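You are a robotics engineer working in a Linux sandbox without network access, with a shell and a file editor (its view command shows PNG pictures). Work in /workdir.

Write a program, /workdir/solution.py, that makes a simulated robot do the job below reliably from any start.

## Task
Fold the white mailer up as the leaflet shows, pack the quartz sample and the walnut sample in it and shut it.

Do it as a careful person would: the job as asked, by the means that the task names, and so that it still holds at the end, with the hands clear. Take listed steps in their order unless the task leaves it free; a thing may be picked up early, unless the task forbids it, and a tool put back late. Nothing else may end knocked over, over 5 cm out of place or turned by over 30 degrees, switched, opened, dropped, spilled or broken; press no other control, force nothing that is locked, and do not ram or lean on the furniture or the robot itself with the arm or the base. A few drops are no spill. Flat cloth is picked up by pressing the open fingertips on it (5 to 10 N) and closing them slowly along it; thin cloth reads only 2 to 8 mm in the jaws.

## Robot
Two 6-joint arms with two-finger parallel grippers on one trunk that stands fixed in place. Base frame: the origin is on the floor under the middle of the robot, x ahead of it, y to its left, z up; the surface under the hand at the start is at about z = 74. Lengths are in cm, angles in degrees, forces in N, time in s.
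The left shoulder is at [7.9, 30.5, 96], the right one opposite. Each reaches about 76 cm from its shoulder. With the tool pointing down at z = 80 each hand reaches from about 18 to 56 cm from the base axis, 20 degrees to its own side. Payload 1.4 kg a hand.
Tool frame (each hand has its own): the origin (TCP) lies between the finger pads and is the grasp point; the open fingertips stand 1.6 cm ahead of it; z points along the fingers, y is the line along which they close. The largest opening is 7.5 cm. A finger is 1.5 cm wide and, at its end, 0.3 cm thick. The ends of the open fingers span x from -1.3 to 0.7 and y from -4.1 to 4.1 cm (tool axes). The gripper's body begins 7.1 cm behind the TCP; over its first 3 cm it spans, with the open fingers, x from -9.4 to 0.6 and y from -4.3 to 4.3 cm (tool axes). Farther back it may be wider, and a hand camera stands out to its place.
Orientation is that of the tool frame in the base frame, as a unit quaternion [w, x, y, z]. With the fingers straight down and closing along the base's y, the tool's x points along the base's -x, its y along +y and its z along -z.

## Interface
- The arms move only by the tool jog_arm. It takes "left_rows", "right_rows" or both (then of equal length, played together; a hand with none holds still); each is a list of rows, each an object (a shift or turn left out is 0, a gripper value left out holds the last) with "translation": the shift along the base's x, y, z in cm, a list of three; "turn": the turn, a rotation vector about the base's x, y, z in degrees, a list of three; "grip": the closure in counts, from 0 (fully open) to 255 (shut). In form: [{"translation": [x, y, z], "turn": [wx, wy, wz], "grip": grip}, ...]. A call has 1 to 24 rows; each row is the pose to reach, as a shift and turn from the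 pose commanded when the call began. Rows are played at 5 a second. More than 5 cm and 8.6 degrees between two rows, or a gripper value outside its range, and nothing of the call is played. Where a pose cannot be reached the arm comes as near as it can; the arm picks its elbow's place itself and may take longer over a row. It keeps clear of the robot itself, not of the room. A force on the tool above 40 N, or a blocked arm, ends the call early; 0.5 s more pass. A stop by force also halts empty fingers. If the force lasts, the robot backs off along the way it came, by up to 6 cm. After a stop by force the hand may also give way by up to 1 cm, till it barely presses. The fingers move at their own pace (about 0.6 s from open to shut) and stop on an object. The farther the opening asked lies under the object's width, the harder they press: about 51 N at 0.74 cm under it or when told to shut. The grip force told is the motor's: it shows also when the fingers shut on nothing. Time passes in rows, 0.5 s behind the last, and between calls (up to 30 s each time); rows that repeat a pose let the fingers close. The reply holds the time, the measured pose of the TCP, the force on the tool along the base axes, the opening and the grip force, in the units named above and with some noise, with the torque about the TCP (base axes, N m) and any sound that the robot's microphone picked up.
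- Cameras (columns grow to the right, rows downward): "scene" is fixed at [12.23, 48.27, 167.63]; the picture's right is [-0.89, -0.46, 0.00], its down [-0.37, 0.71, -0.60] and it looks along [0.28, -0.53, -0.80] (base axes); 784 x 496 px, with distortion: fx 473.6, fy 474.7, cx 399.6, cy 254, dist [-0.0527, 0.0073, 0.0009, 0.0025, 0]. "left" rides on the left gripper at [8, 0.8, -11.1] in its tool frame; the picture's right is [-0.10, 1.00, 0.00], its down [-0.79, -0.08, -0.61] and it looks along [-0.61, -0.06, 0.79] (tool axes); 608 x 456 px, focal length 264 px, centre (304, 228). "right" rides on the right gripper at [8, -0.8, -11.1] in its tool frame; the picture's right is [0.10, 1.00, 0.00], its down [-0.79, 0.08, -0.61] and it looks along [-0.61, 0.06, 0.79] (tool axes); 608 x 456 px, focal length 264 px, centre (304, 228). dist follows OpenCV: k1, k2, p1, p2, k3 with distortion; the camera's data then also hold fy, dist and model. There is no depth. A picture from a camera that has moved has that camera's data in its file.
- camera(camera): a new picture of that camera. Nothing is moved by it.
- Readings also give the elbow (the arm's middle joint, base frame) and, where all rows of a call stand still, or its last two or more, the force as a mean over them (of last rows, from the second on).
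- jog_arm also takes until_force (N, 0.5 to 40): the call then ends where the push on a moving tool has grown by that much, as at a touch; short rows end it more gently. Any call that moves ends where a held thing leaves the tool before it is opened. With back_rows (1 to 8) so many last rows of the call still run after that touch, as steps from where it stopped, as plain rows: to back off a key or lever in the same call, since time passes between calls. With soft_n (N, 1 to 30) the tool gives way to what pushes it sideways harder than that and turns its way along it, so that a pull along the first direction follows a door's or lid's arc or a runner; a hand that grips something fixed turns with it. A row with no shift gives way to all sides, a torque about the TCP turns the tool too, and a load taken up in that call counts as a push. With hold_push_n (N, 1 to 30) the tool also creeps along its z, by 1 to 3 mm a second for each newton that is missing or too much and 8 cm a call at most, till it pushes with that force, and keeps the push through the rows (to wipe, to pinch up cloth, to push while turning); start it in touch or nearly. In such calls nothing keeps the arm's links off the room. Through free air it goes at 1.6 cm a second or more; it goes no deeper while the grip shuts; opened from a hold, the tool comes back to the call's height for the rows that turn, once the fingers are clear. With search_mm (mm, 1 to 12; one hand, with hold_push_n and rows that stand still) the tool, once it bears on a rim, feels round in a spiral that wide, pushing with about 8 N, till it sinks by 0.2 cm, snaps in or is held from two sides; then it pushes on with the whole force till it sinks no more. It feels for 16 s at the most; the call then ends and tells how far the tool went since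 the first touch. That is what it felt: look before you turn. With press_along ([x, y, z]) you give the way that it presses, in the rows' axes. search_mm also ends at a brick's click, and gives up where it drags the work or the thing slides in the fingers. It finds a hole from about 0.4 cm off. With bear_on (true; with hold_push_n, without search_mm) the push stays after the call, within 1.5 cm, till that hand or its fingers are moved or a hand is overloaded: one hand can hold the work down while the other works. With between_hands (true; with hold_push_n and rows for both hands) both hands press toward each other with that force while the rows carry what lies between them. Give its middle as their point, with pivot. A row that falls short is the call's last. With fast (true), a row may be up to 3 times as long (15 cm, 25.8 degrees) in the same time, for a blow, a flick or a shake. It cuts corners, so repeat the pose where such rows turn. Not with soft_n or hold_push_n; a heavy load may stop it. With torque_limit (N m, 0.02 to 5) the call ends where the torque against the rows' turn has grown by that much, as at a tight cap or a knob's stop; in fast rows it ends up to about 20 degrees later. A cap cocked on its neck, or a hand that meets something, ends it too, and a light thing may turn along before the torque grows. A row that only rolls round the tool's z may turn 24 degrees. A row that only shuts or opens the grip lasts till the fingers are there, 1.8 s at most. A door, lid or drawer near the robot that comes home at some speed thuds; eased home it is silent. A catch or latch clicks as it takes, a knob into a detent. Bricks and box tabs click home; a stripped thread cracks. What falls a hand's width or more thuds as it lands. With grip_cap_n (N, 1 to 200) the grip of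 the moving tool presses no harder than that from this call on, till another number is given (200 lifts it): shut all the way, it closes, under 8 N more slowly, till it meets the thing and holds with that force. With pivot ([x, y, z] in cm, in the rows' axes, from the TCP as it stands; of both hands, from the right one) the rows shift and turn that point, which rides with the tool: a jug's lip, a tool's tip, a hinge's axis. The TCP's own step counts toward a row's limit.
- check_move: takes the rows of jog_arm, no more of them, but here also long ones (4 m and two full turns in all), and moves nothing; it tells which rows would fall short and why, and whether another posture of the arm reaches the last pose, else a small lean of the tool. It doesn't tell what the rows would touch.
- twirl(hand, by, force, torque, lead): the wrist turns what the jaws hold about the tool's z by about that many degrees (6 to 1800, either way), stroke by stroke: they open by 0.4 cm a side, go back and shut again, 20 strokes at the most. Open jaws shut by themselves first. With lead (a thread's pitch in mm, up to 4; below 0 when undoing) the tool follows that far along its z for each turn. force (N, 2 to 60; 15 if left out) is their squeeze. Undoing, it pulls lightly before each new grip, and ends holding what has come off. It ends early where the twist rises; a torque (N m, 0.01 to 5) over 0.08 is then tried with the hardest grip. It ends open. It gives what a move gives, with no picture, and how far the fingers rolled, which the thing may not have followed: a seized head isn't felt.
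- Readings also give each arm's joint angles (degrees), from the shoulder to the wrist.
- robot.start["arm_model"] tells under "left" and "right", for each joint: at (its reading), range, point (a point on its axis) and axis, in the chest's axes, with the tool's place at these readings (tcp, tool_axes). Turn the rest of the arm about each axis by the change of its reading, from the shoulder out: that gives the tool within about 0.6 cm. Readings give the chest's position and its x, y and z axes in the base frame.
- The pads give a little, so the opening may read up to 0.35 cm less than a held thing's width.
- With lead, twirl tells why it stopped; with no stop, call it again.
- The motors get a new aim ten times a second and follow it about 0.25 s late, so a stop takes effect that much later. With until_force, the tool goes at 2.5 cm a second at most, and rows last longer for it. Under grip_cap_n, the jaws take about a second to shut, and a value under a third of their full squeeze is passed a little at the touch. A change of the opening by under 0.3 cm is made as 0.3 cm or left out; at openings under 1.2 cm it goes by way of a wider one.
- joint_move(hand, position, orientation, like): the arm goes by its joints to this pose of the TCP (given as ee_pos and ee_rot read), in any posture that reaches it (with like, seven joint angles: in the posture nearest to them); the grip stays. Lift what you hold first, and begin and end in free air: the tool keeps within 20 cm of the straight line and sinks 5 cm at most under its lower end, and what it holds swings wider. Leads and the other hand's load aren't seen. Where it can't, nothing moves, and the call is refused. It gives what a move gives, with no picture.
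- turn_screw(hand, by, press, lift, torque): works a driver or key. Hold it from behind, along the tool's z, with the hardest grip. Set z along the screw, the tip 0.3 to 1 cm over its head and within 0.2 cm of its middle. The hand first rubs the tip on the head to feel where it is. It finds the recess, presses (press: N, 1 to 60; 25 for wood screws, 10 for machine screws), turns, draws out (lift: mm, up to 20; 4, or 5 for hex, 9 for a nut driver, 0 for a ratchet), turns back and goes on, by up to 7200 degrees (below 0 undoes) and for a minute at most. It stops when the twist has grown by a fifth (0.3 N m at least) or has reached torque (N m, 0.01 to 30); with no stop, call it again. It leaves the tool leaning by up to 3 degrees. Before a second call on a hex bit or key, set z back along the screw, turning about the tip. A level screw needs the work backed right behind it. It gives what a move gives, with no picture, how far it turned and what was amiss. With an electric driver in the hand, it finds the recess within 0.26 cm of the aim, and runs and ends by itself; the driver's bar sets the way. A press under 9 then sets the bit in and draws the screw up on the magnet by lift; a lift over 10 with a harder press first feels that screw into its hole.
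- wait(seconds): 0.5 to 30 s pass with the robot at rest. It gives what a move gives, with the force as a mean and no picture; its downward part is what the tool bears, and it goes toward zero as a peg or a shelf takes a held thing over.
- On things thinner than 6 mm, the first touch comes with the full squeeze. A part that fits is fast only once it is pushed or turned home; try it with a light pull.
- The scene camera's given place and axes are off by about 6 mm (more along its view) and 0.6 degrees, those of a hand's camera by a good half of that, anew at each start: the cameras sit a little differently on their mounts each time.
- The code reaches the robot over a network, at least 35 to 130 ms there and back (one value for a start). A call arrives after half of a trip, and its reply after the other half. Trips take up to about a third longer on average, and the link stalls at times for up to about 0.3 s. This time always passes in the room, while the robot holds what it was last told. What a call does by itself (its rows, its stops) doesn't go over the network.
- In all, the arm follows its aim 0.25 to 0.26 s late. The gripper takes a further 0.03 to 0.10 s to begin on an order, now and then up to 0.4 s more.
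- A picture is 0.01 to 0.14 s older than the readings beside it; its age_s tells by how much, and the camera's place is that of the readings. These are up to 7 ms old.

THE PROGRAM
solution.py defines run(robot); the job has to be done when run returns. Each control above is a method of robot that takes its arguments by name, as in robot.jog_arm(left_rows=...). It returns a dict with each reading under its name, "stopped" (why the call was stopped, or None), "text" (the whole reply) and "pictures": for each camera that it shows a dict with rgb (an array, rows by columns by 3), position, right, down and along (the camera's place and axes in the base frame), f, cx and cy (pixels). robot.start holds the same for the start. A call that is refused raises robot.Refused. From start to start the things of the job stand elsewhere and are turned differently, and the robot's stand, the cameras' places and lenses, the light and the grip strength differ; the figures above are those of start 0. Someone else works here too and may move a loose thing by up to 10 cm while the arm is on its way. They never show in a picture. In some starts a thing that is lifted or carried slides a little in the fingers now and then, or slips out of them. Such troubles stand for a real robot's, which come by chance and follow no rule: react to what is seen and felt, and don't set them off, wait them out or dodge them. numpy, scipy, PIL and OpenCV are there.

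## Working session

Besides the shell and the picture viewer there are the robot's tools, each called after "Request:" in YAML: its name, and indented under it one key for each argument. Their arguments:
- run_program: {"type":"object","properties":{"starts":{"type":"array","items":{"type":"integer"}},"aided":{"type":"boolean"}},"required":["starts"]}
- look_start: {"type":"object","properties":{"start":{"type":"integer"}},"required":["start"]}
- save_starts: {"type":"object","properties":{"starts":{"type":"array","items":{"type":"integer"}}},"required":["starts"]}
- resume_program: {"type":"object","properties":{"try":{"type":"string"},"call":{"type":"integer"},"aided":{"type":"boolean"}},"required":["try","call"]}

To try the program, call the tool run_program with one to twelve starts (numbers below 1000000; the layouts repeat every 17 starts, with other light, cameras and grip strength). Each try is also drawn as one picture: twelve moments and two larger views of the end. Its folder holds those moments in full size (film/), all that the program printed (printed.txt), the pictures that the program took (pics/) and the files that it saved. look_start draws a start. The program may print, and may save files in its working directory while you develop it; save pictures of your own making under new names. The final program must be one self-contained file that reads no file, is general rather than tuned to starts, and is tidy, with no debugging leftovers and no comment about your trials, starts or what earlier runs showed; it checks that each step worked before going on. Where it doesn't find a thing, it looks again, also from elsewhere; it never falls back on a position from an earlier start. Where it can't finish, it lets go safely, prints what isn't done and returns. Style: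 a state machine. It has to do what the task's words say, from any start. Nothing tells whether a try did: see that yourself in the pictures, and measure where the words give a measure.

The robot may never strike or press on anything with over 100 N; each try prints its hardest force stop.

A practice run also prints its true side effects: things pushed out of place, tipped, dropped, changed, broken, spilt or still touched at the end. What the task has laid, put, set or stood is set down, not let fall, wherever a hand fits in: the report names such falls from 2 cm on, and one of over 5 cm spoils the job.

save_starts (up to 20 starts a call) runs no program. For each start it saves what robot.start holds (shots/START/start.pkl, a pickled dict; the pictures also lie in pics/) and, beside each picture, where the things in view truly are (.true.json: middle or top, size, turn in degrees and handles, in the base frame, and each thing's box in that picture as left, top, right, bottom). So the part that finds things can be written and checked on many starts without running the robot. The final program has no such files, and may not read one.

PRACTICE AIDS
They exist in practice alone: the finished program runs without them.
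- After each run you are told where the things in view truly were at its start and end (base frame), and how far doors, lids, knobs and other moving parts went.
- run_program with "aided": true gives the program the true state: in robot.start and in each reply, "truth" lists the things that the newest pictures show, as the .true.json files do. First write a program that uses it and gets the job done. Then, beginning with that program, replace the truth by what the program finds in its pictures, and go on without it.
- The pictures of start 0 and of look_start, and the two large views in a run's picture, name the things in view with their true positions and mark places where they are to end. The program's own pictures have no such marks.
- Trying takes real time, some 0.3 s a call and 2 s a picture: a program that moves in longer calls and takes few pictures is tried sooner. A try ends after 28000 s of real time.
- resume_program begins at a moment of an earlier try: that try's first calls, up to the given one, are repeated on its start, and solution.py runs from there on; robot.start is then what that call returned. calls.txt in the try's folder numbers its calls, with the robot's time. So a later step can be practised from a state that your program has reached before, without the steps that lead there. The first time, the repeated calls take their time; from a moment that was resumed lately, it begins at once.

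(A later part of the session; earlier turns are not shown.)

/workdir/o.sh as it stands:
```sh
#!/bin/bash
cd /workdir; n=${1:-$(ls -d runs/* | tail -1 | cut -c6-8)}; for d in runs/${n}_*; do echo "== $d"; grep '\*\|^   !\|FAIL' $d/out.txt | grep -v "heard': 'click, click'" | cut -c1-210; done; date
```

```bash
cd /workdir; ./o.sh | grep -v '\*clear_s\|\*start_b\|\*raise_\|\*start_f\|\*fold_ears\|\*crease_t\|\*press_l\|\*explore\|held thing left\|\*lower_l' | cut -c1-170
```

```text
== runs/063_start18
*    taken q[37.3, 20.9] in[-28.6 3.8 0.8] t0 w[33.5, -48.5] in[37 -18.9 0.8] t0
*    down q[45.4, 49.9] in[-54.3 19.6 0.8] t0 w[33.5, -48.5] in[37 -18.9 0.8] t0
[74 t=150 w8.3] *drag_blank: [41.5, -7.7, 74.1] y-74.0 t0 
[127 t=263 w16.4] *take_front: [30.5, 17.7, 74.2] y-178.0 t0 
[130 t=273 w16.9] *lever 3.4 24: [30.5, 17.7, 74.2] y-178.0 t0 
   ! 143  {'left hand out of reach, approached as far as the arm can': "row 1 (row 1: the arm would meet the robot's body; short by 0.4 cm and 0.0 degrees)"}
* ['take_front:1515', 'move:1030']
[143 t=285 w17.9] *SETBACK a move was cut short: [29.8, 17.8, 77.9] y-177.0 t17 o+=-9 | l s[0 0 0] F[0 1 -2] o4.0 | r s[0.1 0 -0.4] F[-1 -2 2] o0.0
[153 t=300 w19.0] *drag_blank: [30.5, 17.9, 74.2] y-177.0 t0 
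[158 t=309 w19.5] *take_front: [30.5, 17.9, 74.2] y-177.0 t0 
[161 t=319 w19.9] *lever 3.3 24: [30.5, 17.9, 74.2] y-177.0 t0 
[330 t=718 w60.3] *make_sides: [37.6, 4.4, 74.1] y-91.0 t0 back=74
[434 t=928 w82.3] *pack_samples: [37.7, 3.6, 74.1] y-90.0 t0 
*    taken q[45.5, 49.6] in[-38.6 35.9 0.8] t0 w[33.5, -48.5] in[31.3 -34 0.8] t0
* FAULT ('pack', 'left', 17)
*    down q[29.6, 10.8] in[-17.8 -0.5 0.8] t0 w[33.5, -48.5] in[31.3 -34 0.8] t0
* ['pack_samples:1381', 'set_down:2189', 'set_down:1311']
[458 t=982 w85.4] *SETBACK a sample has slipped from the jaws: [41.0, -2.9, 74.1] y-52.0 t0  | l s[-0.1 -0.1 0] F[-1 2 0] o0.0 | r s[0.1 -0.2 -0] F[-0 1 -1] o3.05
[467 t=998 w86.1] *pack_samples: [41.0, -2.9, 74.1] y-52.0 t0 
*    taken q[29.5, 10.6] in[-17.7 -0.8 0.8] t0 w[33.5, -48.5] in[31.3 -34 0.8] t0
*    down q[40.5, -2.5] in[1.2 -0.7 1.1] t1 w[33.5, -48.5] in[38.5 -28.5 0.8] t0
*    taken q[39.9, 2.4] in[1.1 -0.7 1] t0 w[33.7, -48.3] in[45.3 24.9 0.8] t0
*    down q[39.9, 2.4] in[1.1 -0.7 1] t0 w[40.2, 2.7] in[0.7 -0.6 2.8] t0
[516 t=1119 w93.0] *fold_wings: [41.1, 2.9, 74.1] y-127.0 t0 
* q[39.9, 2.5] in[1 -0.7 1] t0 w[40.2, 2.7] in[0.7 -0.6 2.8] t0
[644 t=1382 w115.5] *tuck_in: [38.0, 6.1, 74.1] y-179.0 t0 w+=95 w-=95? lid=53 tuck=62
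[679 t=1468 w121.3] *end: [38.0, 6.1, 74.1] y-179.0 t0 w+=95 w-=95? lid=92 tuck=88? | l s[-0.3 -0 -0] F[0 -0 -0] o0.0 | r s[0.1 -0.1 0] F[1 -1 0] o6.05
* q[37.3, 6.6] in[0.7 -0.5 1] t0 w[37.7, 6.7] in[0.3 -0.6 2.8] t0
== runs/063_start20
*    taken q[47.7, 28.7] in[-10.8 -28.7 0.8] t0 w[44.5, -50.4] in[10.1 47.7 0.8] t0
*    down q[50.0, 50.2] in[-17.9 -49.1 0.8] t0 w[44.5, -50.4] in[10.1 47.7 0.8] t0
[79 t=157 w8.8] *drag_blank: [43.6, -1.7, 74.1] y-167.0 t0 
[107 t=215 w12.5] *take_front: [35.4, 13.1, 74.2] y-178.0 t0 
[111 t=226 w13.0] *lever 3.5 24: [35.4, 13.1, 74.2] y-178.0 t0 
[264 t=602 w52.7] *make_sides: [37.8, 5.0, 74.1] y-89.0 t0 back=74
[376 t=823 w75.0] *pack_samples: [37.8, 3.5, 74.1] y-90.0 t0 
*    taken q[50.0, 50.0] in[-35.2 40.4 0.8] t0 w[44.5, -50.4] in[39.3 -27.1 0.8] t0
* FAULT ('pack', 'left', 11.5)
*    down q[32.8, 6.9] in[-13.3 -0 4.1] t47 w[44.5, -50.4] in[38.1 -27.9 0.8] t0
* ['pack_samples:1381', 'set_down:2189', 'set_down:1311']
[400 t=876 w78.2] *SETBACK a sample has slipped from the jaws: [41.4, -3.3, 74.1] y-50.0 t0  | l s[0.3 -0.2 -0] F[3 -1 -0] o0.0 | r s[0 -0.1 0] F[2 -0 0] o3.0
[409 t=891 w79.0] *pack_samples: [41.4, -3.3, 74.1] y-50.0 t0 
   ! 419  {'left hand out of reach, approached as far as the arm can': 'row 14 (row 14: the arm would meet the other arm; short by 1.2 cm and 2.0 degrees)'}
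* ['pack_samples:1377', 'has_fallen_in:1367', 'go:1026', 'move:1030']
[419 t=928 w80.7] *SETBACK a move was cut short: [43.7, -6.1, 74.1] y-50.0 t0  | l s[0 0 0] F[-2 3 -0] o3.0 | r s[-0.2 0 -0.1] F[-1 -0 0] o5.01
[431 t=944 w81.5] *pack_samples: [43.7, -6.1, 74.1] y-50.0 t0 
*    taken q[33.0, 9.1] in[-15.7 0.4 0.8] t0 w[44.5, -50.4] in[38.7 -26.2 0.8] t0
*    down q[41.8, -4.9] in[0.8 -0.5 1.1] t1 w[44.5, -50.4] in[38.4 -26.4 0.8] t0
*    taken q[39.8, 2.2] in[0.9 -0.5 1] t0 w[50.1, -44.0] in[31.6 35.6 0.8] t0
*    down q[39.8, 2.2] in[0.9 -0.5 1] t0 w[40.2, 2.4] in[0.5 -0.3 2.8] t0
[505 t=1111 w91.3] *fold_wings: [40.7, 2.6, 74.1] y-127.0 t0 
* q[39.8, 2.2] in[0.9 -0.5 1] t0 w[40.2, 2.4] in[0.5 -0.3 2.8] t0
[631 t=1372 w113.5] *tuck_in: [37.2, 6.2, 74.1] y-179.0 t0 w+=94 lid=54 tuck=62 w-=94?
[664 t=1457 w119.5] *end: [37.2, 6.3, 74.1] y-179.0 t0? w+=94 lid=92 tuck=88? w-=94? | l s[0.1 0.2 0.1] F[1 1 -0] o0.0 | r s[-0 -0.2 0.1] F[0 -1 0] o5.97
* q[36.4, 6.7] in[0.8 -0.4 1] t0 w[36.8, 6.6] in[0.4 -0.3 2.8] t0
== runs/063_start22
*    taken q[62.3, 23.8] in[-21.8 31.6 0.8] t0 w[54.1, -29.7] in[26.5 7.3 0.8] t0
* ['clear_samples:1336', 'pick_up:1298']
[72 t=146 w8.1] *SETBACK the jaws have missed a sample: [39.0, -6.7, 74.1] y-72.0 t0  | l s[-0.1 -0.2 -0.1] F[-0 1 1] o0.0 | r s[0 -0 0] F[0 -0 1] o7.51
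*    taken q[62.3, 23.7] in[-21.7 31.6 0.8] t0 w[54.1, -29.7] in[26.5 7.3 0.8] t0
*    down q[49.3, 50.2] in[-50.9 27.4 0.8] t0 w[54.1, -29.7] in[26.5 7.3 0.8] t0
*    taken q[49.3, 50.3] in[-51 27.4 0.8] t0 w[54.6, -29.7] in[26.7 7.7 0.8] t0
*    down q[49.3, 50.3] in[-51 27.4 0.8] t0 w[32.4, -49.7] in[38.9 -19.6 1] t3
[101 t=204 w11.3] *drag_blank: [39.0, -6.7, 74.1] y-72.0 t0 
[156 t=322 w19.7] *take_front: [35.4, 13.2, 74.2] y-176.0 t0 
[159 t=332 w20.1] *lever 3.5 24: [35.4, 13.2, 74.2] y-176.0 t0 
* [190] misfit [-0.2 -0.2] -0 {'front': -6} share 0.78
* [212] misfit [-0.3 0.1] -0 {'front': 13} share 0.70
[322 t=747 w63.6] *make_sides: [37.8, 4.2, 74.1] y-91.0 t0 be-=83 back=78 fe+=85
[414 t=937 w84.3] *pack_samples: [37.9, 4.9, 74.1] y-90.0 t0 i+=96? r+=84
*    taken q[49.3, 50.0] in[-36.4 39 0.8] t0 w[32.4, -49.7] in[31.7 -35.7 0.8] t0
* FAULT ('pack', 'left', 8)
*    down q[36.0, 2.0] in[-6.3 -0.8 4.5] t48 w[32.4, -49.7] in[31.6 -36.1 0.8] t0
* ['pack_samples:1381', 'set_down:2189', 'set_down:1316']
[439 t=996 w88.3] *SETBACK a sample's way is blocked: [56.6, 48.5, 74.2] y-7.0 t0 r-=95 i-=85 lid=-4 i+=95 r+=84 | l s[-1.8 -0.1 -1.5] F[-0 -4 8] o4.92 | r s[-0 0 0] F[0 
   ! 440 stopped in row 5 (left hand): the force on the tool changed by as much as was asked; the c {}
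* [451] misfit [-27 -47.1] -88 {} share 0.19
* [456] misfit [-27 -54.7] -88 {} share 0.20
* [461] misfit [-28.9 -48.9] -31 {} share 0.14
* ['take_stock:2063', 'survey:1083', 'observe:1116']
[461 t=1091 w94.2] *SETBACK the mailer does not look as it should: [56.2, 48.2, 74.1] y-2.0 t0 i-=85? i+=95 r+=84 | l s[0.1 -0.1 0.1] F[-4 2 0] o6.92 | r s[0 0.1 -0.1] F[
* [475] misfit [-26.8 -46.3] -88 {'lid': 88} share 0.15
* [481] misfit [-27.8 -49.5] -31 {'lid': 14} share 0.15
* ['take_stock:2063', 'survey:1083', 'observe:1116']
[481 t=1208 w100.2] *SETBACK the mailer does not look as it should: [56.2, 48.2, 74.1] y-2.0 t0 i-=85? i+=95 r+=84 | l s[-0.1 -0.3 0] F[-3 0 0] o7.51 | r s[-0.2 0.1 -0.2]
* [495] misfit [-26.8 -47] -88 {'lid': 89} share 0.15
* [501] misfit [-14.5 -37.7] -89 {'lid': 72} share 0.12
* ['take_stock:2063', 'survey:1083', 'observe:1116']
[501 t=1325 w105.9] *SETBACK the mailer does not look as it should: [56.2, 48.2, 74.1] y-2.0 t0 i-=85? i+=95 r+=84 | l s[0.2 -0 0.1] F[-1 0 1] o7.51 | r s[-0.1 0.1 -0.1] 
FAIL RuntimeError('stop') ['run:2083', 't:2206']
== runs/063_start23
*    taken q[36.6, 18.5] in[-18.3 -15.3 0.8] t0 w[50.0, -51.8] in[35 32.4 0.8] t0
*    down q[50.5, 49.7] in[-52.2 -19.5 0.8] t0 w[50.0, -51.8] in[35 32.4 0.8] t0
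[74 t=144 w8.1] *drag_blank: [40.3, -5.1, 74.1] y-121.0 t0 
[115 t=228 w13.8] *take_front: [36.0, 12.8, 74.2] y-176.0 t0 
[118 t=238 w14.3] *lever 3.1 24: [36.0, 12.8, 74.2] y-176.0 t0 
[267 t=594 w52.2] *make_sides: [37.2, 4.3, 74.1] y-90.0 t0 back=73
[353 t=768 w70.7] *pack_samples: [37.3, 4.8, 74.1] y-90.0 t0 
*    taken q[50.4, 49.8] in[-35.8 39.9 0.8] t0 w[50.0, -51.8] in[44 -23 0.8] t0
*    down q[39.9, -2.6] in[-1 -0.6 1.1] t1 w[50.0, -51.8] in[44 -23 0.8] t0
*    taken q[40.9, 4.0] in[-0.9 -0.6 1] t0 w[50.0, -51.8] in[38.1 40.3 0.8] t0
* FAULT ('pack', 'right', 10)
*    down q[40.9, 4.0] in[-0.9 -0.6 1] t0 w[32.5, -8.1] in[13.8 -0 4.8] t90
* ['pack_samples:1381', 'set_down:2189', 'set_down:1311']
[408 t=892 w78.3] *SETBACK a sample has slipped from the jaws: [40.8, 2.9, 74.1] y-127.0 t0  | l s[0 0.3 -0.3] F[-0 -1 0] o3.04 | r s[-0 -0.2 -0] F[1 0 0] o0.0
[417 t=904 w78.8] *pack_samples: [40.8, 2.9, 74.1] y-127.0 t0 
   ! 426  {'right hand out of reach, approached as far as the arm can': 'row 17 (row 17: the arm would meet the other arm; short by 0.7 cm and 1.0 degrees)'}
* ['pack_samples:1377', 'has_fallen_in:1367', 'go:1026', 'move:1030']
[426 t=933 w80.5] *SETBACK a move was cut short: [43.7, 12.4, 74.1] y-135.0 t0 lid=10 | l s[-0.1 0.2 -0.4] F[0 -0 0] o5.04 | r s[0 0 0] F[-3 -4 1] o3.0
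[437 t=948 w81.6] *pack_samples: [43.0, 12.9, 74.1] y-141.0 t0 lid=5
   ! 464 stopped in row 5 (right hand): the force on the tool passed its limit at 40 N (the reading {}
* ['pack_samples:1380', 'pick_up:1294', 'move:1030']
[464 t=1020 w85.8] *SETBACK a move was cut short: [40.9, 3.9, 74.1] y-127.0 t0 lid=2 | l s[0.1 0.3 -0.1] F[0 0 0] o3.04 | r s[0 0 0] F[-2 -1 4] o7.48
[476 t=1041 w86.9] *pack_samples: [40.9, 3.9, 74.1] y-127.0 t0 lid=2
*    taken q[41.5, 4.0] in[-0.8 -0.3 1] t0 w[31.6, -8.7] in[15.3 -0.6 0.8] t0
*    down q[42.1, 2.7] in[-0.8 -0.5 1] t0 w[41.8, 4.3] in[-2.1 -1.5 3.2] t1
[513 t=1116 w91.3] *fold_wings: [41.8, 1.8, 74.1] y-118.0 t0 lid=2
* q[41.8, 2.7] in[-0.8 -0.4 1] t0 w[41.6, 4.3] in[-2.1 -1.4 2.8] t0
[641 t=1374 w112.5] *tuck_in: [37.9, 6.1, 74.1] y-180.0 t0 w+=96? lid=54 tuck=62 w-=94
[676 t=1461 w118.7] *end: [37.9, 6.2, 74.1] y-180.0 t0? w+=96? lid=92 tuck=88? w-=94? | l s[0.1 0.4 -0.1] F[1 -0 -0] o0.0 | r s[0 -0.1 -0] F[-0 -1 0] o6.04
* q[38.7, 6.6] in[-0.8 -0.4 1] t0 w[40.0, 7.4] in[-2.1 -1.2 2.8] t0
== runs/063_start24
*    taken q[38.4, 25.5] in[13.6 -28.5 0.8] t0 w[49.9, -42.0] in[-18.2 32.1 0.8] t0
* FAULT ('aside', 'left', 0.4)
*    down q[43.2, 35.4] in[12.1 -39.4 0.8] t0 w[49.9, -42.0] in[-18.2 32.1 0.8] t0
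* ['clear_samples:1337', 'set_down:2189', 'set_down:1316']
[74 t=147 w8.2] *SETBACK a sample's way is blocked: [42.5, -5.8, 74.1] y162.0 t0  | l s[-2.2 -2.1 -0.9] F[2 8 21] o4.95 | r s[0 -0.1 0] F[1 0 -0] o7.5
   ! 75 stopped in row 5 (left hand): the force on the tool changed by as much as was asked; the c {}
*    taken q[40.9, 27.3] in[11.8 -31 0.8] t0 w[49.9, -42.0] in[-18.2 32.1 0.8] t0
*    down q[49.8, 49.8] in[10.2 -55.1 0.8] t0 w[49.9, -42.0] in[-18.2 32.1 0.8] t0
*    taken q[49.8, 49.8] in[10.2 -55.1 0.8] t0 w[49.9, -42.0] in[-18.2 32.1 0.8] t0
*    down q[49.8, 49.8] in[10.2 -55.1 0.8] t0 w[32.6, -50.1] in[-4.3 45.2 0.8] t0
[103 t=199 w11.1] *drag_blank: [42.5, -5.8, 74.1] y162.0 t0 
[131 t=256 w14.9] *take_front: [35.9, 13.3, 74.2] y-179.0 t0 
[134 t=266 w15.4] *lever 3.1 24: [35.9, 13.3, 74.2] y-179.0 t0 
* [165] misfit [-0.2 -0.1] 1 {'front': -9} share 0.63
[298 t=661 w55.6] *make_sides: [37.3, 4.4, 74.1] y-91.0 t0 back=76
   ! 333 stopped in row 2 (left hand): the force on the tool passed its limit at 41 N (the readings {}
* ['make_sides:1837', 'lock_side:1814', 'bear_down:1043', 'move:1030']
[333 t=743 w64.5] *SETBACK a move was cut short: [37.7, 4.6, 74.2] y-91.0 t0  | l s[0 0 0] F[-6 2 17] o0.09 | r s[-0.3 -0.3 -0.6] F[0 -0 1] o0.23
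[343 t=757 w65.5] *make_sides: [37.7, 4.6, 74.1] y-91.0 t0 
   ! 381 stopped in row 3 (left hand): the force on the tool passed its limit at 40 N (the readings {}
* ['make_sides:1837', 'lock_side:1814', 'bear_down:1043', 'move:1030']
[381 t=828 w72.3] *SETBACK a move was cut short: [37.7, 4.4, 74.2] y-90.0 t0  | l s[0 0 0] F[-5 2 16] o0.07 | r s[-0.3 -0.3 -1] F[0 -1 1] o0.25
[391 t=843 w73.4] *make_sides: [37.8, 4.2, 74.1] y-91.0 t0 
   ! 431 stopped in row 3 (left hand): the force on the tool passed its limit at 41 N (the readings {}
* ['make_sides:1837', 'lock_side:1814', 'bear_down:1043', 'move:1030']
[431 t=914 w80.1] *SETBACK a move was cut short: [37.9, 4.4, 74.2] y-90.0 t0  | l s[0 0 0] F[-6 3 16] o0.09 | r s[-0.3 -0.4 -1.4] F[1 -0 0] o0.25
[441 t=929 w81.2] *make_sides: [38.0, 3.9, 74.1] y-91.0 t0 
   ! 482 stopped in row 2 (left hand): the force on the tool passed its limit at 42 N (the readings {}
* ['make_sides:1837', 'lock_side:1814', 'bear_down:1043', 'move:1030']
[482 t=999 w87.6] *SETBACK a move was cut short: [38.1, 4.0, 74.2] y-91.0 t0  | l s[0 0 0] F[-4 2 14] o0.53 | r s[-0.3 -0.3 -1.4] F[0 -2 2] o0.25
FAIL RuntimeError('stop') ['run:2083', 't:2206']
== runs/063_start26
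*    taken q[51.6, 32.4] in[-25.9 15.4 0.8] t0 w[49.1, -35.9] in[37.4 -10.3 0.8] t0
*    down q[37.7, 50.0] in[-47.2 8.3 0.9] t2 w[49.1, -35.9] in[37.4 -10.3 0.8] t0
*    taken q[37.7, 50.0] in[-47.2 8.3 0.8] t0 w[53.7, -32.8] in[36.1 -4.9 0.8] t1
* ['clear_samples:1336', 'pick_up:1298']
[78 t=156 w8.6] *SETBACK the jaws have missed a sample: [46.0, 2.8, 74.1] y-70.0 t0  | l s[0.2 -0 0.1] F[1 0 -0] o7.46 | r s[-1.9 0.5 -1.1] F[0 0 14] o0.0
*    taken q[37.7, 50.0] in[-47.2 8.3 0.8] t0 w[53.4, -32.8] in[36 -5.2 0.8] t0
*    down q[37.7, 50.0] in[-47.2 8.3 0.8] t0 w[37.4, -50.1] in[46.8 -26.2 0.8] t0
[101 t=200 w11.2] *drag_blank: [46.0, 2.8, 74.1] y-70.0 t0 
[151 t=301 w18.4] *take_front: [40.3, 11.7, 74.2] y-176.0 t0 
[155 t=312 w18.9] *lever 3.5 24: [40.3, 11.7, 74.2] y-176.0 t0 
[316 t=700 w60.0] *make_sides: [37.5, 3.7, 74.1] y-91.0 t0 back=76
[412 t=888 w80.8] *pack_samples: [38.1, 4.1, 74.1] y-91.0 t0 
*    taken q[37.7, 50.2] in[-45.8 28 0.8] t0 w[37.4, -50.1] in[34.1 -32.6 0.8] t0
*    down q[42.0, -2.4] in[-1.2 -0.2 1.1] t1 w[37.4, -50.1] in[34.1 -32.6 0.8] t0
*    taken q[43.5, 3.7] in[-1 -0.3 1] t0 w[37.5, -50.1] in[45.5 27.3 0.8] t0
* FAULT ('pack', 'right', 7)
*    down q[43.5, 3.7] in[-1 -0.3 1] t0 w[41.6, 1.3] in[2 -0.4 2.8] t180
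* ['pack_samples:1381', 'set_down:2189', 'set_down:1311']
[483 t=1036 w90.1] *SETBACK a sample has slipped from the jaws: [43.1, 2.7, 74.1] y-127.0 t0  | l s[-0 0.2 -0.1] F[-0 0 -1] o3.04 | r s[-0 0.2 -0.3] F[0 0 1] o0.0
[493 t=1052 w90.8] *pack_samples: [43.1, 2.7, 74.1] y-127.0 t0 
   ! 505 stopped in row 16 (right hand): the force on the tool changed by as much as was asked; the {}
*    felt 4.4 q[43.5, 3.7] in[-1 -0.3 1] t0 w[41.7, 1.4] in[1.9 -0.3 2.8] t180
[506 t=1084 w92.2] *fold_wings: [43.1, 2.7, 74.1] y-127.0 t0 
* q[43.5, 3.7] in[-1 -0.3 1] t0 w[41.7, 1.4] in[1.9 -0.3 2.8] t180
* ['fold_wings:1881', 'face_front:1667', 'slide_box:1259']
[506 t=1084 w92.3] *SETBACK the box will not slide into place: [43.1, 2.7, 74.1] y-127.0 t0  | l s[-0.1 -0 -0.1] F[-2 -0 -0] o5.03 | r s[0.4 0.3 0.6] F[0 -0 -2] o3.0
[518 t=1102 w93.2] *fold_wings: [43.1, 2.7, 74.1] y-127.0 t0 
* q[43.5, 3.7] in[-1 -0.3 1] t0 w[41.7, 1.4] in[1.9 -0.3 2.8] t180
[644 t=1359 w114.4] *tuck_in: [37.9, 6.8, 74.1] y-180.0 t0 w-=92? lid=52 tuck=53 w+=92
[678 t=1442 w120.5] *end: [37.9, 6.9, 74.1] y-180.0 t0? w-=92? lid=92 tuck=88? w+=92 | l s[0 0.1 -0.2] F[1 -0 -0] o0.0 | r s[0.3 0.2 0.3] F[0 1 -1] o6.02
* q[39.0, 7.1] in[-1.1 -0.2 1] t0 w[36.1, 7.1] in[1.8 -0.2 2.8] t180
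== runs/063_start28
*    taken q[33.2, 37.1] in[0.2 -39.6 0.8] t0 w[42.3, -41.6] in[0.7 39.6 0.8] t0
*    down q[46.5, 49.7] in[-14.6 -50.5 0.8] t1 w[42.3, -41.6] in[0.7 39.6 0.8] t0
*    taken q[46.5, 49.7] in[-14.6 -50.5 0.8] t0 w[42.5, -41.9] in[0.6 39.9 0.8] t0
* FAULT ('aside', 'right', 0.5)
*    down q[46.5, 49.7] in[-14.6 -50.5 0.8] t0 w[36.2, -46.0] in[7.3 43.2 0.8] t0
* ['clear_samples:1337', 'set_down:2189', 'set_down:1316']
[86 t=173 w9.7] *SETBACK a sample's way is blocked: [38.2, -2.2, 74.1] y-173.0 t0  | l s[-0.2 0 0.1] F[-0 0 -1] o7.46 | r s[0.1 0.1 -0.6] F[-1 0 12] o4.9
*    taken q[46.5, 49.7] in[-14.6 -50.5 0.8] t0 w[42.5, -41.9] in[0.6 39.9 0.8] t0
*    down q[46.5, 49.7] in[-14.6 -50.5 0.8] t0 w[29.6, -50.1] in[14.4 46.5 0.8] t0
[105 t=205 w11.7] *drag_blank: [38.2, -2.2, 74.1] y-173.0 t0 
[132 t=256 w15.3] *take_front: [32.0, 17.3, 74.2] y180.0 t0 
[135 t=266 w15.8] *lever 3.4 24: [32.0, 17.3, 74.2] y180.0 t0 
[309 t=687 w60.4] *make_sides: [37.5, 4.3, 74.1] y-90.0 t0 back=76
[403 t=877 w81.5] *pack_samples: [37.5, 3.9, 74.1] y-89.0 t0 
*    taken q[46.5, 49.5] in[-38.4 35.8 0.8] t0 w[29.6, -50.1] in[31 -37.6 0.8] t0
*    down q[40.3, -2.5] in[-0.6 -0.4 1] t0 w[29.6, -50.1] in[31 -37.6 0.8] t0
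*    taken q[40.7, 3.4] in[-0.7 -0.4 1] t0 w[29.6, -50.3] in[49.3 22.2 0.8] t0
* FAULT ('pack', 'right', 14)
*    down q[40.8, 3.5] in[-0.7 -0.4 1] t0 w[31.0, -8.9] in[15.1 -0.8 0.8] t0
* ['pack_samples:1381', 'set_down:2189', 'set_down:1311']
[458 t=999 w88.9] *SETBACK a sample has slipped from the jaws: [40.7, 2.7, 74.1] y-127.0 t0  | l s[0.1 0.2 -0.1] F[0 0 0] o3.04 | r s[-0.2 -0.1 -0.5] F[-0 0 -0] o0.0
[467 t=1014 w89.6] *pack_samples: [40.7, 2.7, 74.1] y-127.0 t0 
*    felt 2.4 q[40.8, 3.5] in[-0.6 -0.3 1] t0 w[31.0, -8.9] in[15.2 -0.7 0.8] t0
*    taken q[40.8, 3.5] in[-0.6 -0.3 1] t0 w[31.1, -8.9] in[15.1 -0.6 0.8] t0
*    down q[41.3, 2.4] in[-0.8 -0.5 1] t0 w[41.0, 3.6] in[-1.7 -1.3 2.9] t0
[498 t=1094 w93.4] *fold_wings: [41.4, 1.5, 74.1] y-117.0 t0 
* q[41.3, 2.4] in[-0.8 -0.5 1] t0 w[41.0, 3.6] in[-1.7 -1.3 2.8] t0
   ! 551  {'the left forearm leant on something, up to 5 N': ''}
[649 t=1411 w120.0] *tuck_in: [37.8, 6.8, 74.1] y-179.0 t0 w+=92 lid=49 tuck=60 w-=89
[684 t=1499 w126.2] *end: [37.8, 6.9, 74.1] y-179.0 t0? w+=92? lid=91 tuck=88? w-=89? | l s[0 0.1 -0] F[1 1 -1] o0.0 | r s[-0.2 -0.2 -0.5] F[-0 -1 0] o5.98
* q[38.7, 7.2] in[-0.9 -0.3 1] t0 w[39.7, 7.9] in[-1.9 -1 2.8] t0
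== runs/063_start29
*    taken q[57.9, 34.6] in[-19.3 35.2 0.8] t0 w[37.7, -33.0] in[27.3 -17.8 0.8] t0
*    down q[49.7, 49.9] in[-36.6 36.3 0.8] t0 w[37.7, -33.0] in[27.3 -17.8 0.8] t0
*    taken q[49.7, 49.9] in[-36.6 36.3 0.8] t0 w[37.9, -32.8] in[27.3 -17.5 0.8] t0
*    down q[49.7, 49.9] in[-36.6 36.3 0.8] t0 w[32.5, -50.0] in[39 -31.2 0.8] t0
[86 t=178 w10.0] *drag_blank: [38.3, -0.4, 74.1] y-58.0 t0? 
[163 t=332 w21.0] *take_front: [36.0, 12.9, 74.2] y-174.0 t0 
[167 t=344 w21.5] *lever 3.1 24: [36.0, 12.9, 74.2] y-174.0 t0 
[327 t=740 w62.4] *make_sides: [37.3, 4.2, 74.1] y-90.0 t0 back=76
[414 t=917 w81.1] *pack_samples: [38.1, 4.1, 74.1] y-90.0 t0 
*    taken q[49.6, 49.4] in[-35.9 39 0.8] t0 w[32.5, -50.0] in[31.9 -35.7 0.8] t0
* FAULT ('pack', 'left', 4)
*    down q[37.4, 0.5] in[-4.9 -0.7 4] t40 w[32.5, -50.0] in[31.9 -35.7 0.8] t0
* ['pack_samples:1381', 'set_down:2189', 'set_down:1311']
[438 t=971 w84.3] *SETBACK a sample has slipped from the jaws: [41.0, -2.9, 74.1] y-52.0 t0  | l s[-0 -0 -0.1] F[-2 1 0] o0.0 | r s[0 -0 -0.1] F[1 -0 -1] o3.04
[448 t=987 w85.1] *pack_samples: [41.0, -2.9, 74.1] y-52.0 t0 
   ! 459 stopped in row 18 (left hand): the force on the tool changed by as much as was asked; the  {}
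*    felt 2.1 q[38.1, -0.5] in[-3.7 -0.8 1] t0 w[32.5, -50.0] in[31.9 -35.7 0.8] t0
* ['pack_samples:1378', 'slide_box:1259']
[460 t=1022 w86.6] *SETBACK the box will not slide into place: [41.0, -2.9, 74.1] y-52.0 t0  | l s[0.2 -0.1 0.2] F[3 -2 -1] o2.99 | r s[-0 0.1 0.1] F[1 0 -0] o5.04
[471 t=1039 w87.3] *pack_samples: [41.0, -2.9, 74.1] y-52.0 t0 
*    taken q[42.2, 6.3] in[-3.7 -1 1] t0 w[32.5, -49.8] in[46 26.8 0.8] t0
*    down q[42.2, 6.3] in[-3.7 -1 1] t0 w[40.4, 3.1] in[-0.1 -0.3 3] t0
[518 t=1141 w94.0] *fold_wings: [40.6, 2.8, 74.1] y-129.0 t0 
* q[42.2, 6.3] in[-3.7 -1 1] t0 w[40.3, 3.2] in[-0.1 -0.5 2.8] t0
[644 t=1402 w116.1] *tuck_in: [37.3, 6.6, 74.1] y-179.0 t0 w-=94? lid=48 tuck=62 w+=94
   ! 665 stopped in row 2 (left hand): the force on the tool passed its limit at 44 N (the readings {}
* ['press_lid:2002', 'bear_down:1043', 'move:1030']
[665 t=1445 w119.5] *SETBACK a move was cut short: [37.3, 6.6, 74.1] y-179.0 t0 w-=95 lid=80 tuck=98 w+=94 | l s[0 0 0] F[1 1 12] o0.0 | r s[-0 0.4 0.2] F[1 -0 1] o6.01
[675 t=1459 w120.3] *tuck_in: [37.3, 6.6, 74.1] y-179.0 t0? w-=94? lid=79 tuck=98 w+=94
* [679] misfit [0.1 -0.1] -0 {'tuck': -8} share 0.79
* [693] misfit [-0.1 -0.2] 0 {'lid': 8, 'tuck': -15} share 0.79
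* ['tuck_in:1988']
[693 t=1494 w121.9] *SETBACK the tuck flap is not behind the front wall: [37.2, 7.3, 74.1] y179.0 t0 w-=94? lid=79 tuck=99 w+=94 | l s[0.3 -0.2 0.8] F[-2 0 -1] o4.94 | r 
[703 t=1508 w122.6] *tuck_in: [37.2, 7.3, 74.1] y179.0 t0? w-=94? lid=79 tuck=99 w+=94
* [707] misfit [0 -0] 0 {'tuck': -9} share 0.80
* [721] misfit [0 -0.1] -0 {'lid': -7} share 0.76
   ! 725 stopped in row 3 (left hand): the force on the tool passed its limit at 41 N (the readings {}
* ['press_lid:2002', 'bear_down:1043', 'move:1030']
[725 t=1555 w125.6] *SETBACK a move was cut short: [37.1, 6.9, 74.1] y179.0 t0 w-=94? lid=80 tuck=98 w+=94 | l s[0 0 0] F[2 2 12] o0.0 | r s[0.1 0.6 0.4] F[1 -0 0] o6.01
FAIL RuntimeError('stop') ['run:2083', 't:2206']
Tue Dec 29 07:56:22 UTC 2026
```

```bash
cd /workdir; ls src dev runs | head -120; wc -l src/*
```

```text
dev:
aid.py
aid2.py
base.py
bench.py
c1.py
c10.py
c11.py
c12.py
c13.py
c14.py
c15.py
c16.py
c17.py
c18.py
c19.py
c2.py
c3.py
c4.py
c5.py
c6.py
c7.py
c8.py
c9.py
caldata.pkl
cam.py
dbg.py
dbg2.py
dry.py
e1.py
e2.py
e3.py
e4.py
e5.py
ed.py
faults.py
final.py
kin.py
lab.py
lab2.py
mkstate.py
mont.py
o2.py
o3.py
off.py
rig.py
shape.py
sim.py

runs:
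002_start15
003_start15
004_start15
005_start15
006_start15
007_start15
008_start15
009_start15
010_start15
011_start15
012_start15
013_start15
014_start15
015_start9
016_start4
017_start9
018_start15
019_start15
020_start9
021_start9
022_start11
022_start16
022_start3
023_start11
023_start16
023_start3
024_start8
025_start11
025_start16
025_start3
026_start11
026_start16
027_start16
028_start16
029_start16
030_start16
031_start16
032_start16
033_start16
034_start16
035_start16
036_start16
037_start16
038_start16
039_start16
040_start16
041_start16
042_start16
043_start16
044_start16
045_start16
046_start16
047_start16
048_start0
048_start2
048_start4
049_start12
049_start2
049_start7
050_start10
050_start13
050_start2
050_start3
051_start0
051_start4
052_start10
053_start10
054_start10
055_start10
056_start10
    97 src/10_geo.py
   108 src/20_arm.py
   144 src/30_mailer.py
   251 src/40_see.py
   137 src/42_find.py
    73 src/45_room.py
   125 src/50_rig.py
   279 src/60_job.py
    47 src/61_slide.py
   128 src/62_samples.py
    69 src/65_drag.py
   195 src/70_walls.py
   194 src/75_sides.py
   165 src/80_lid.py
    85 src/85_run.py
  2097 total
```

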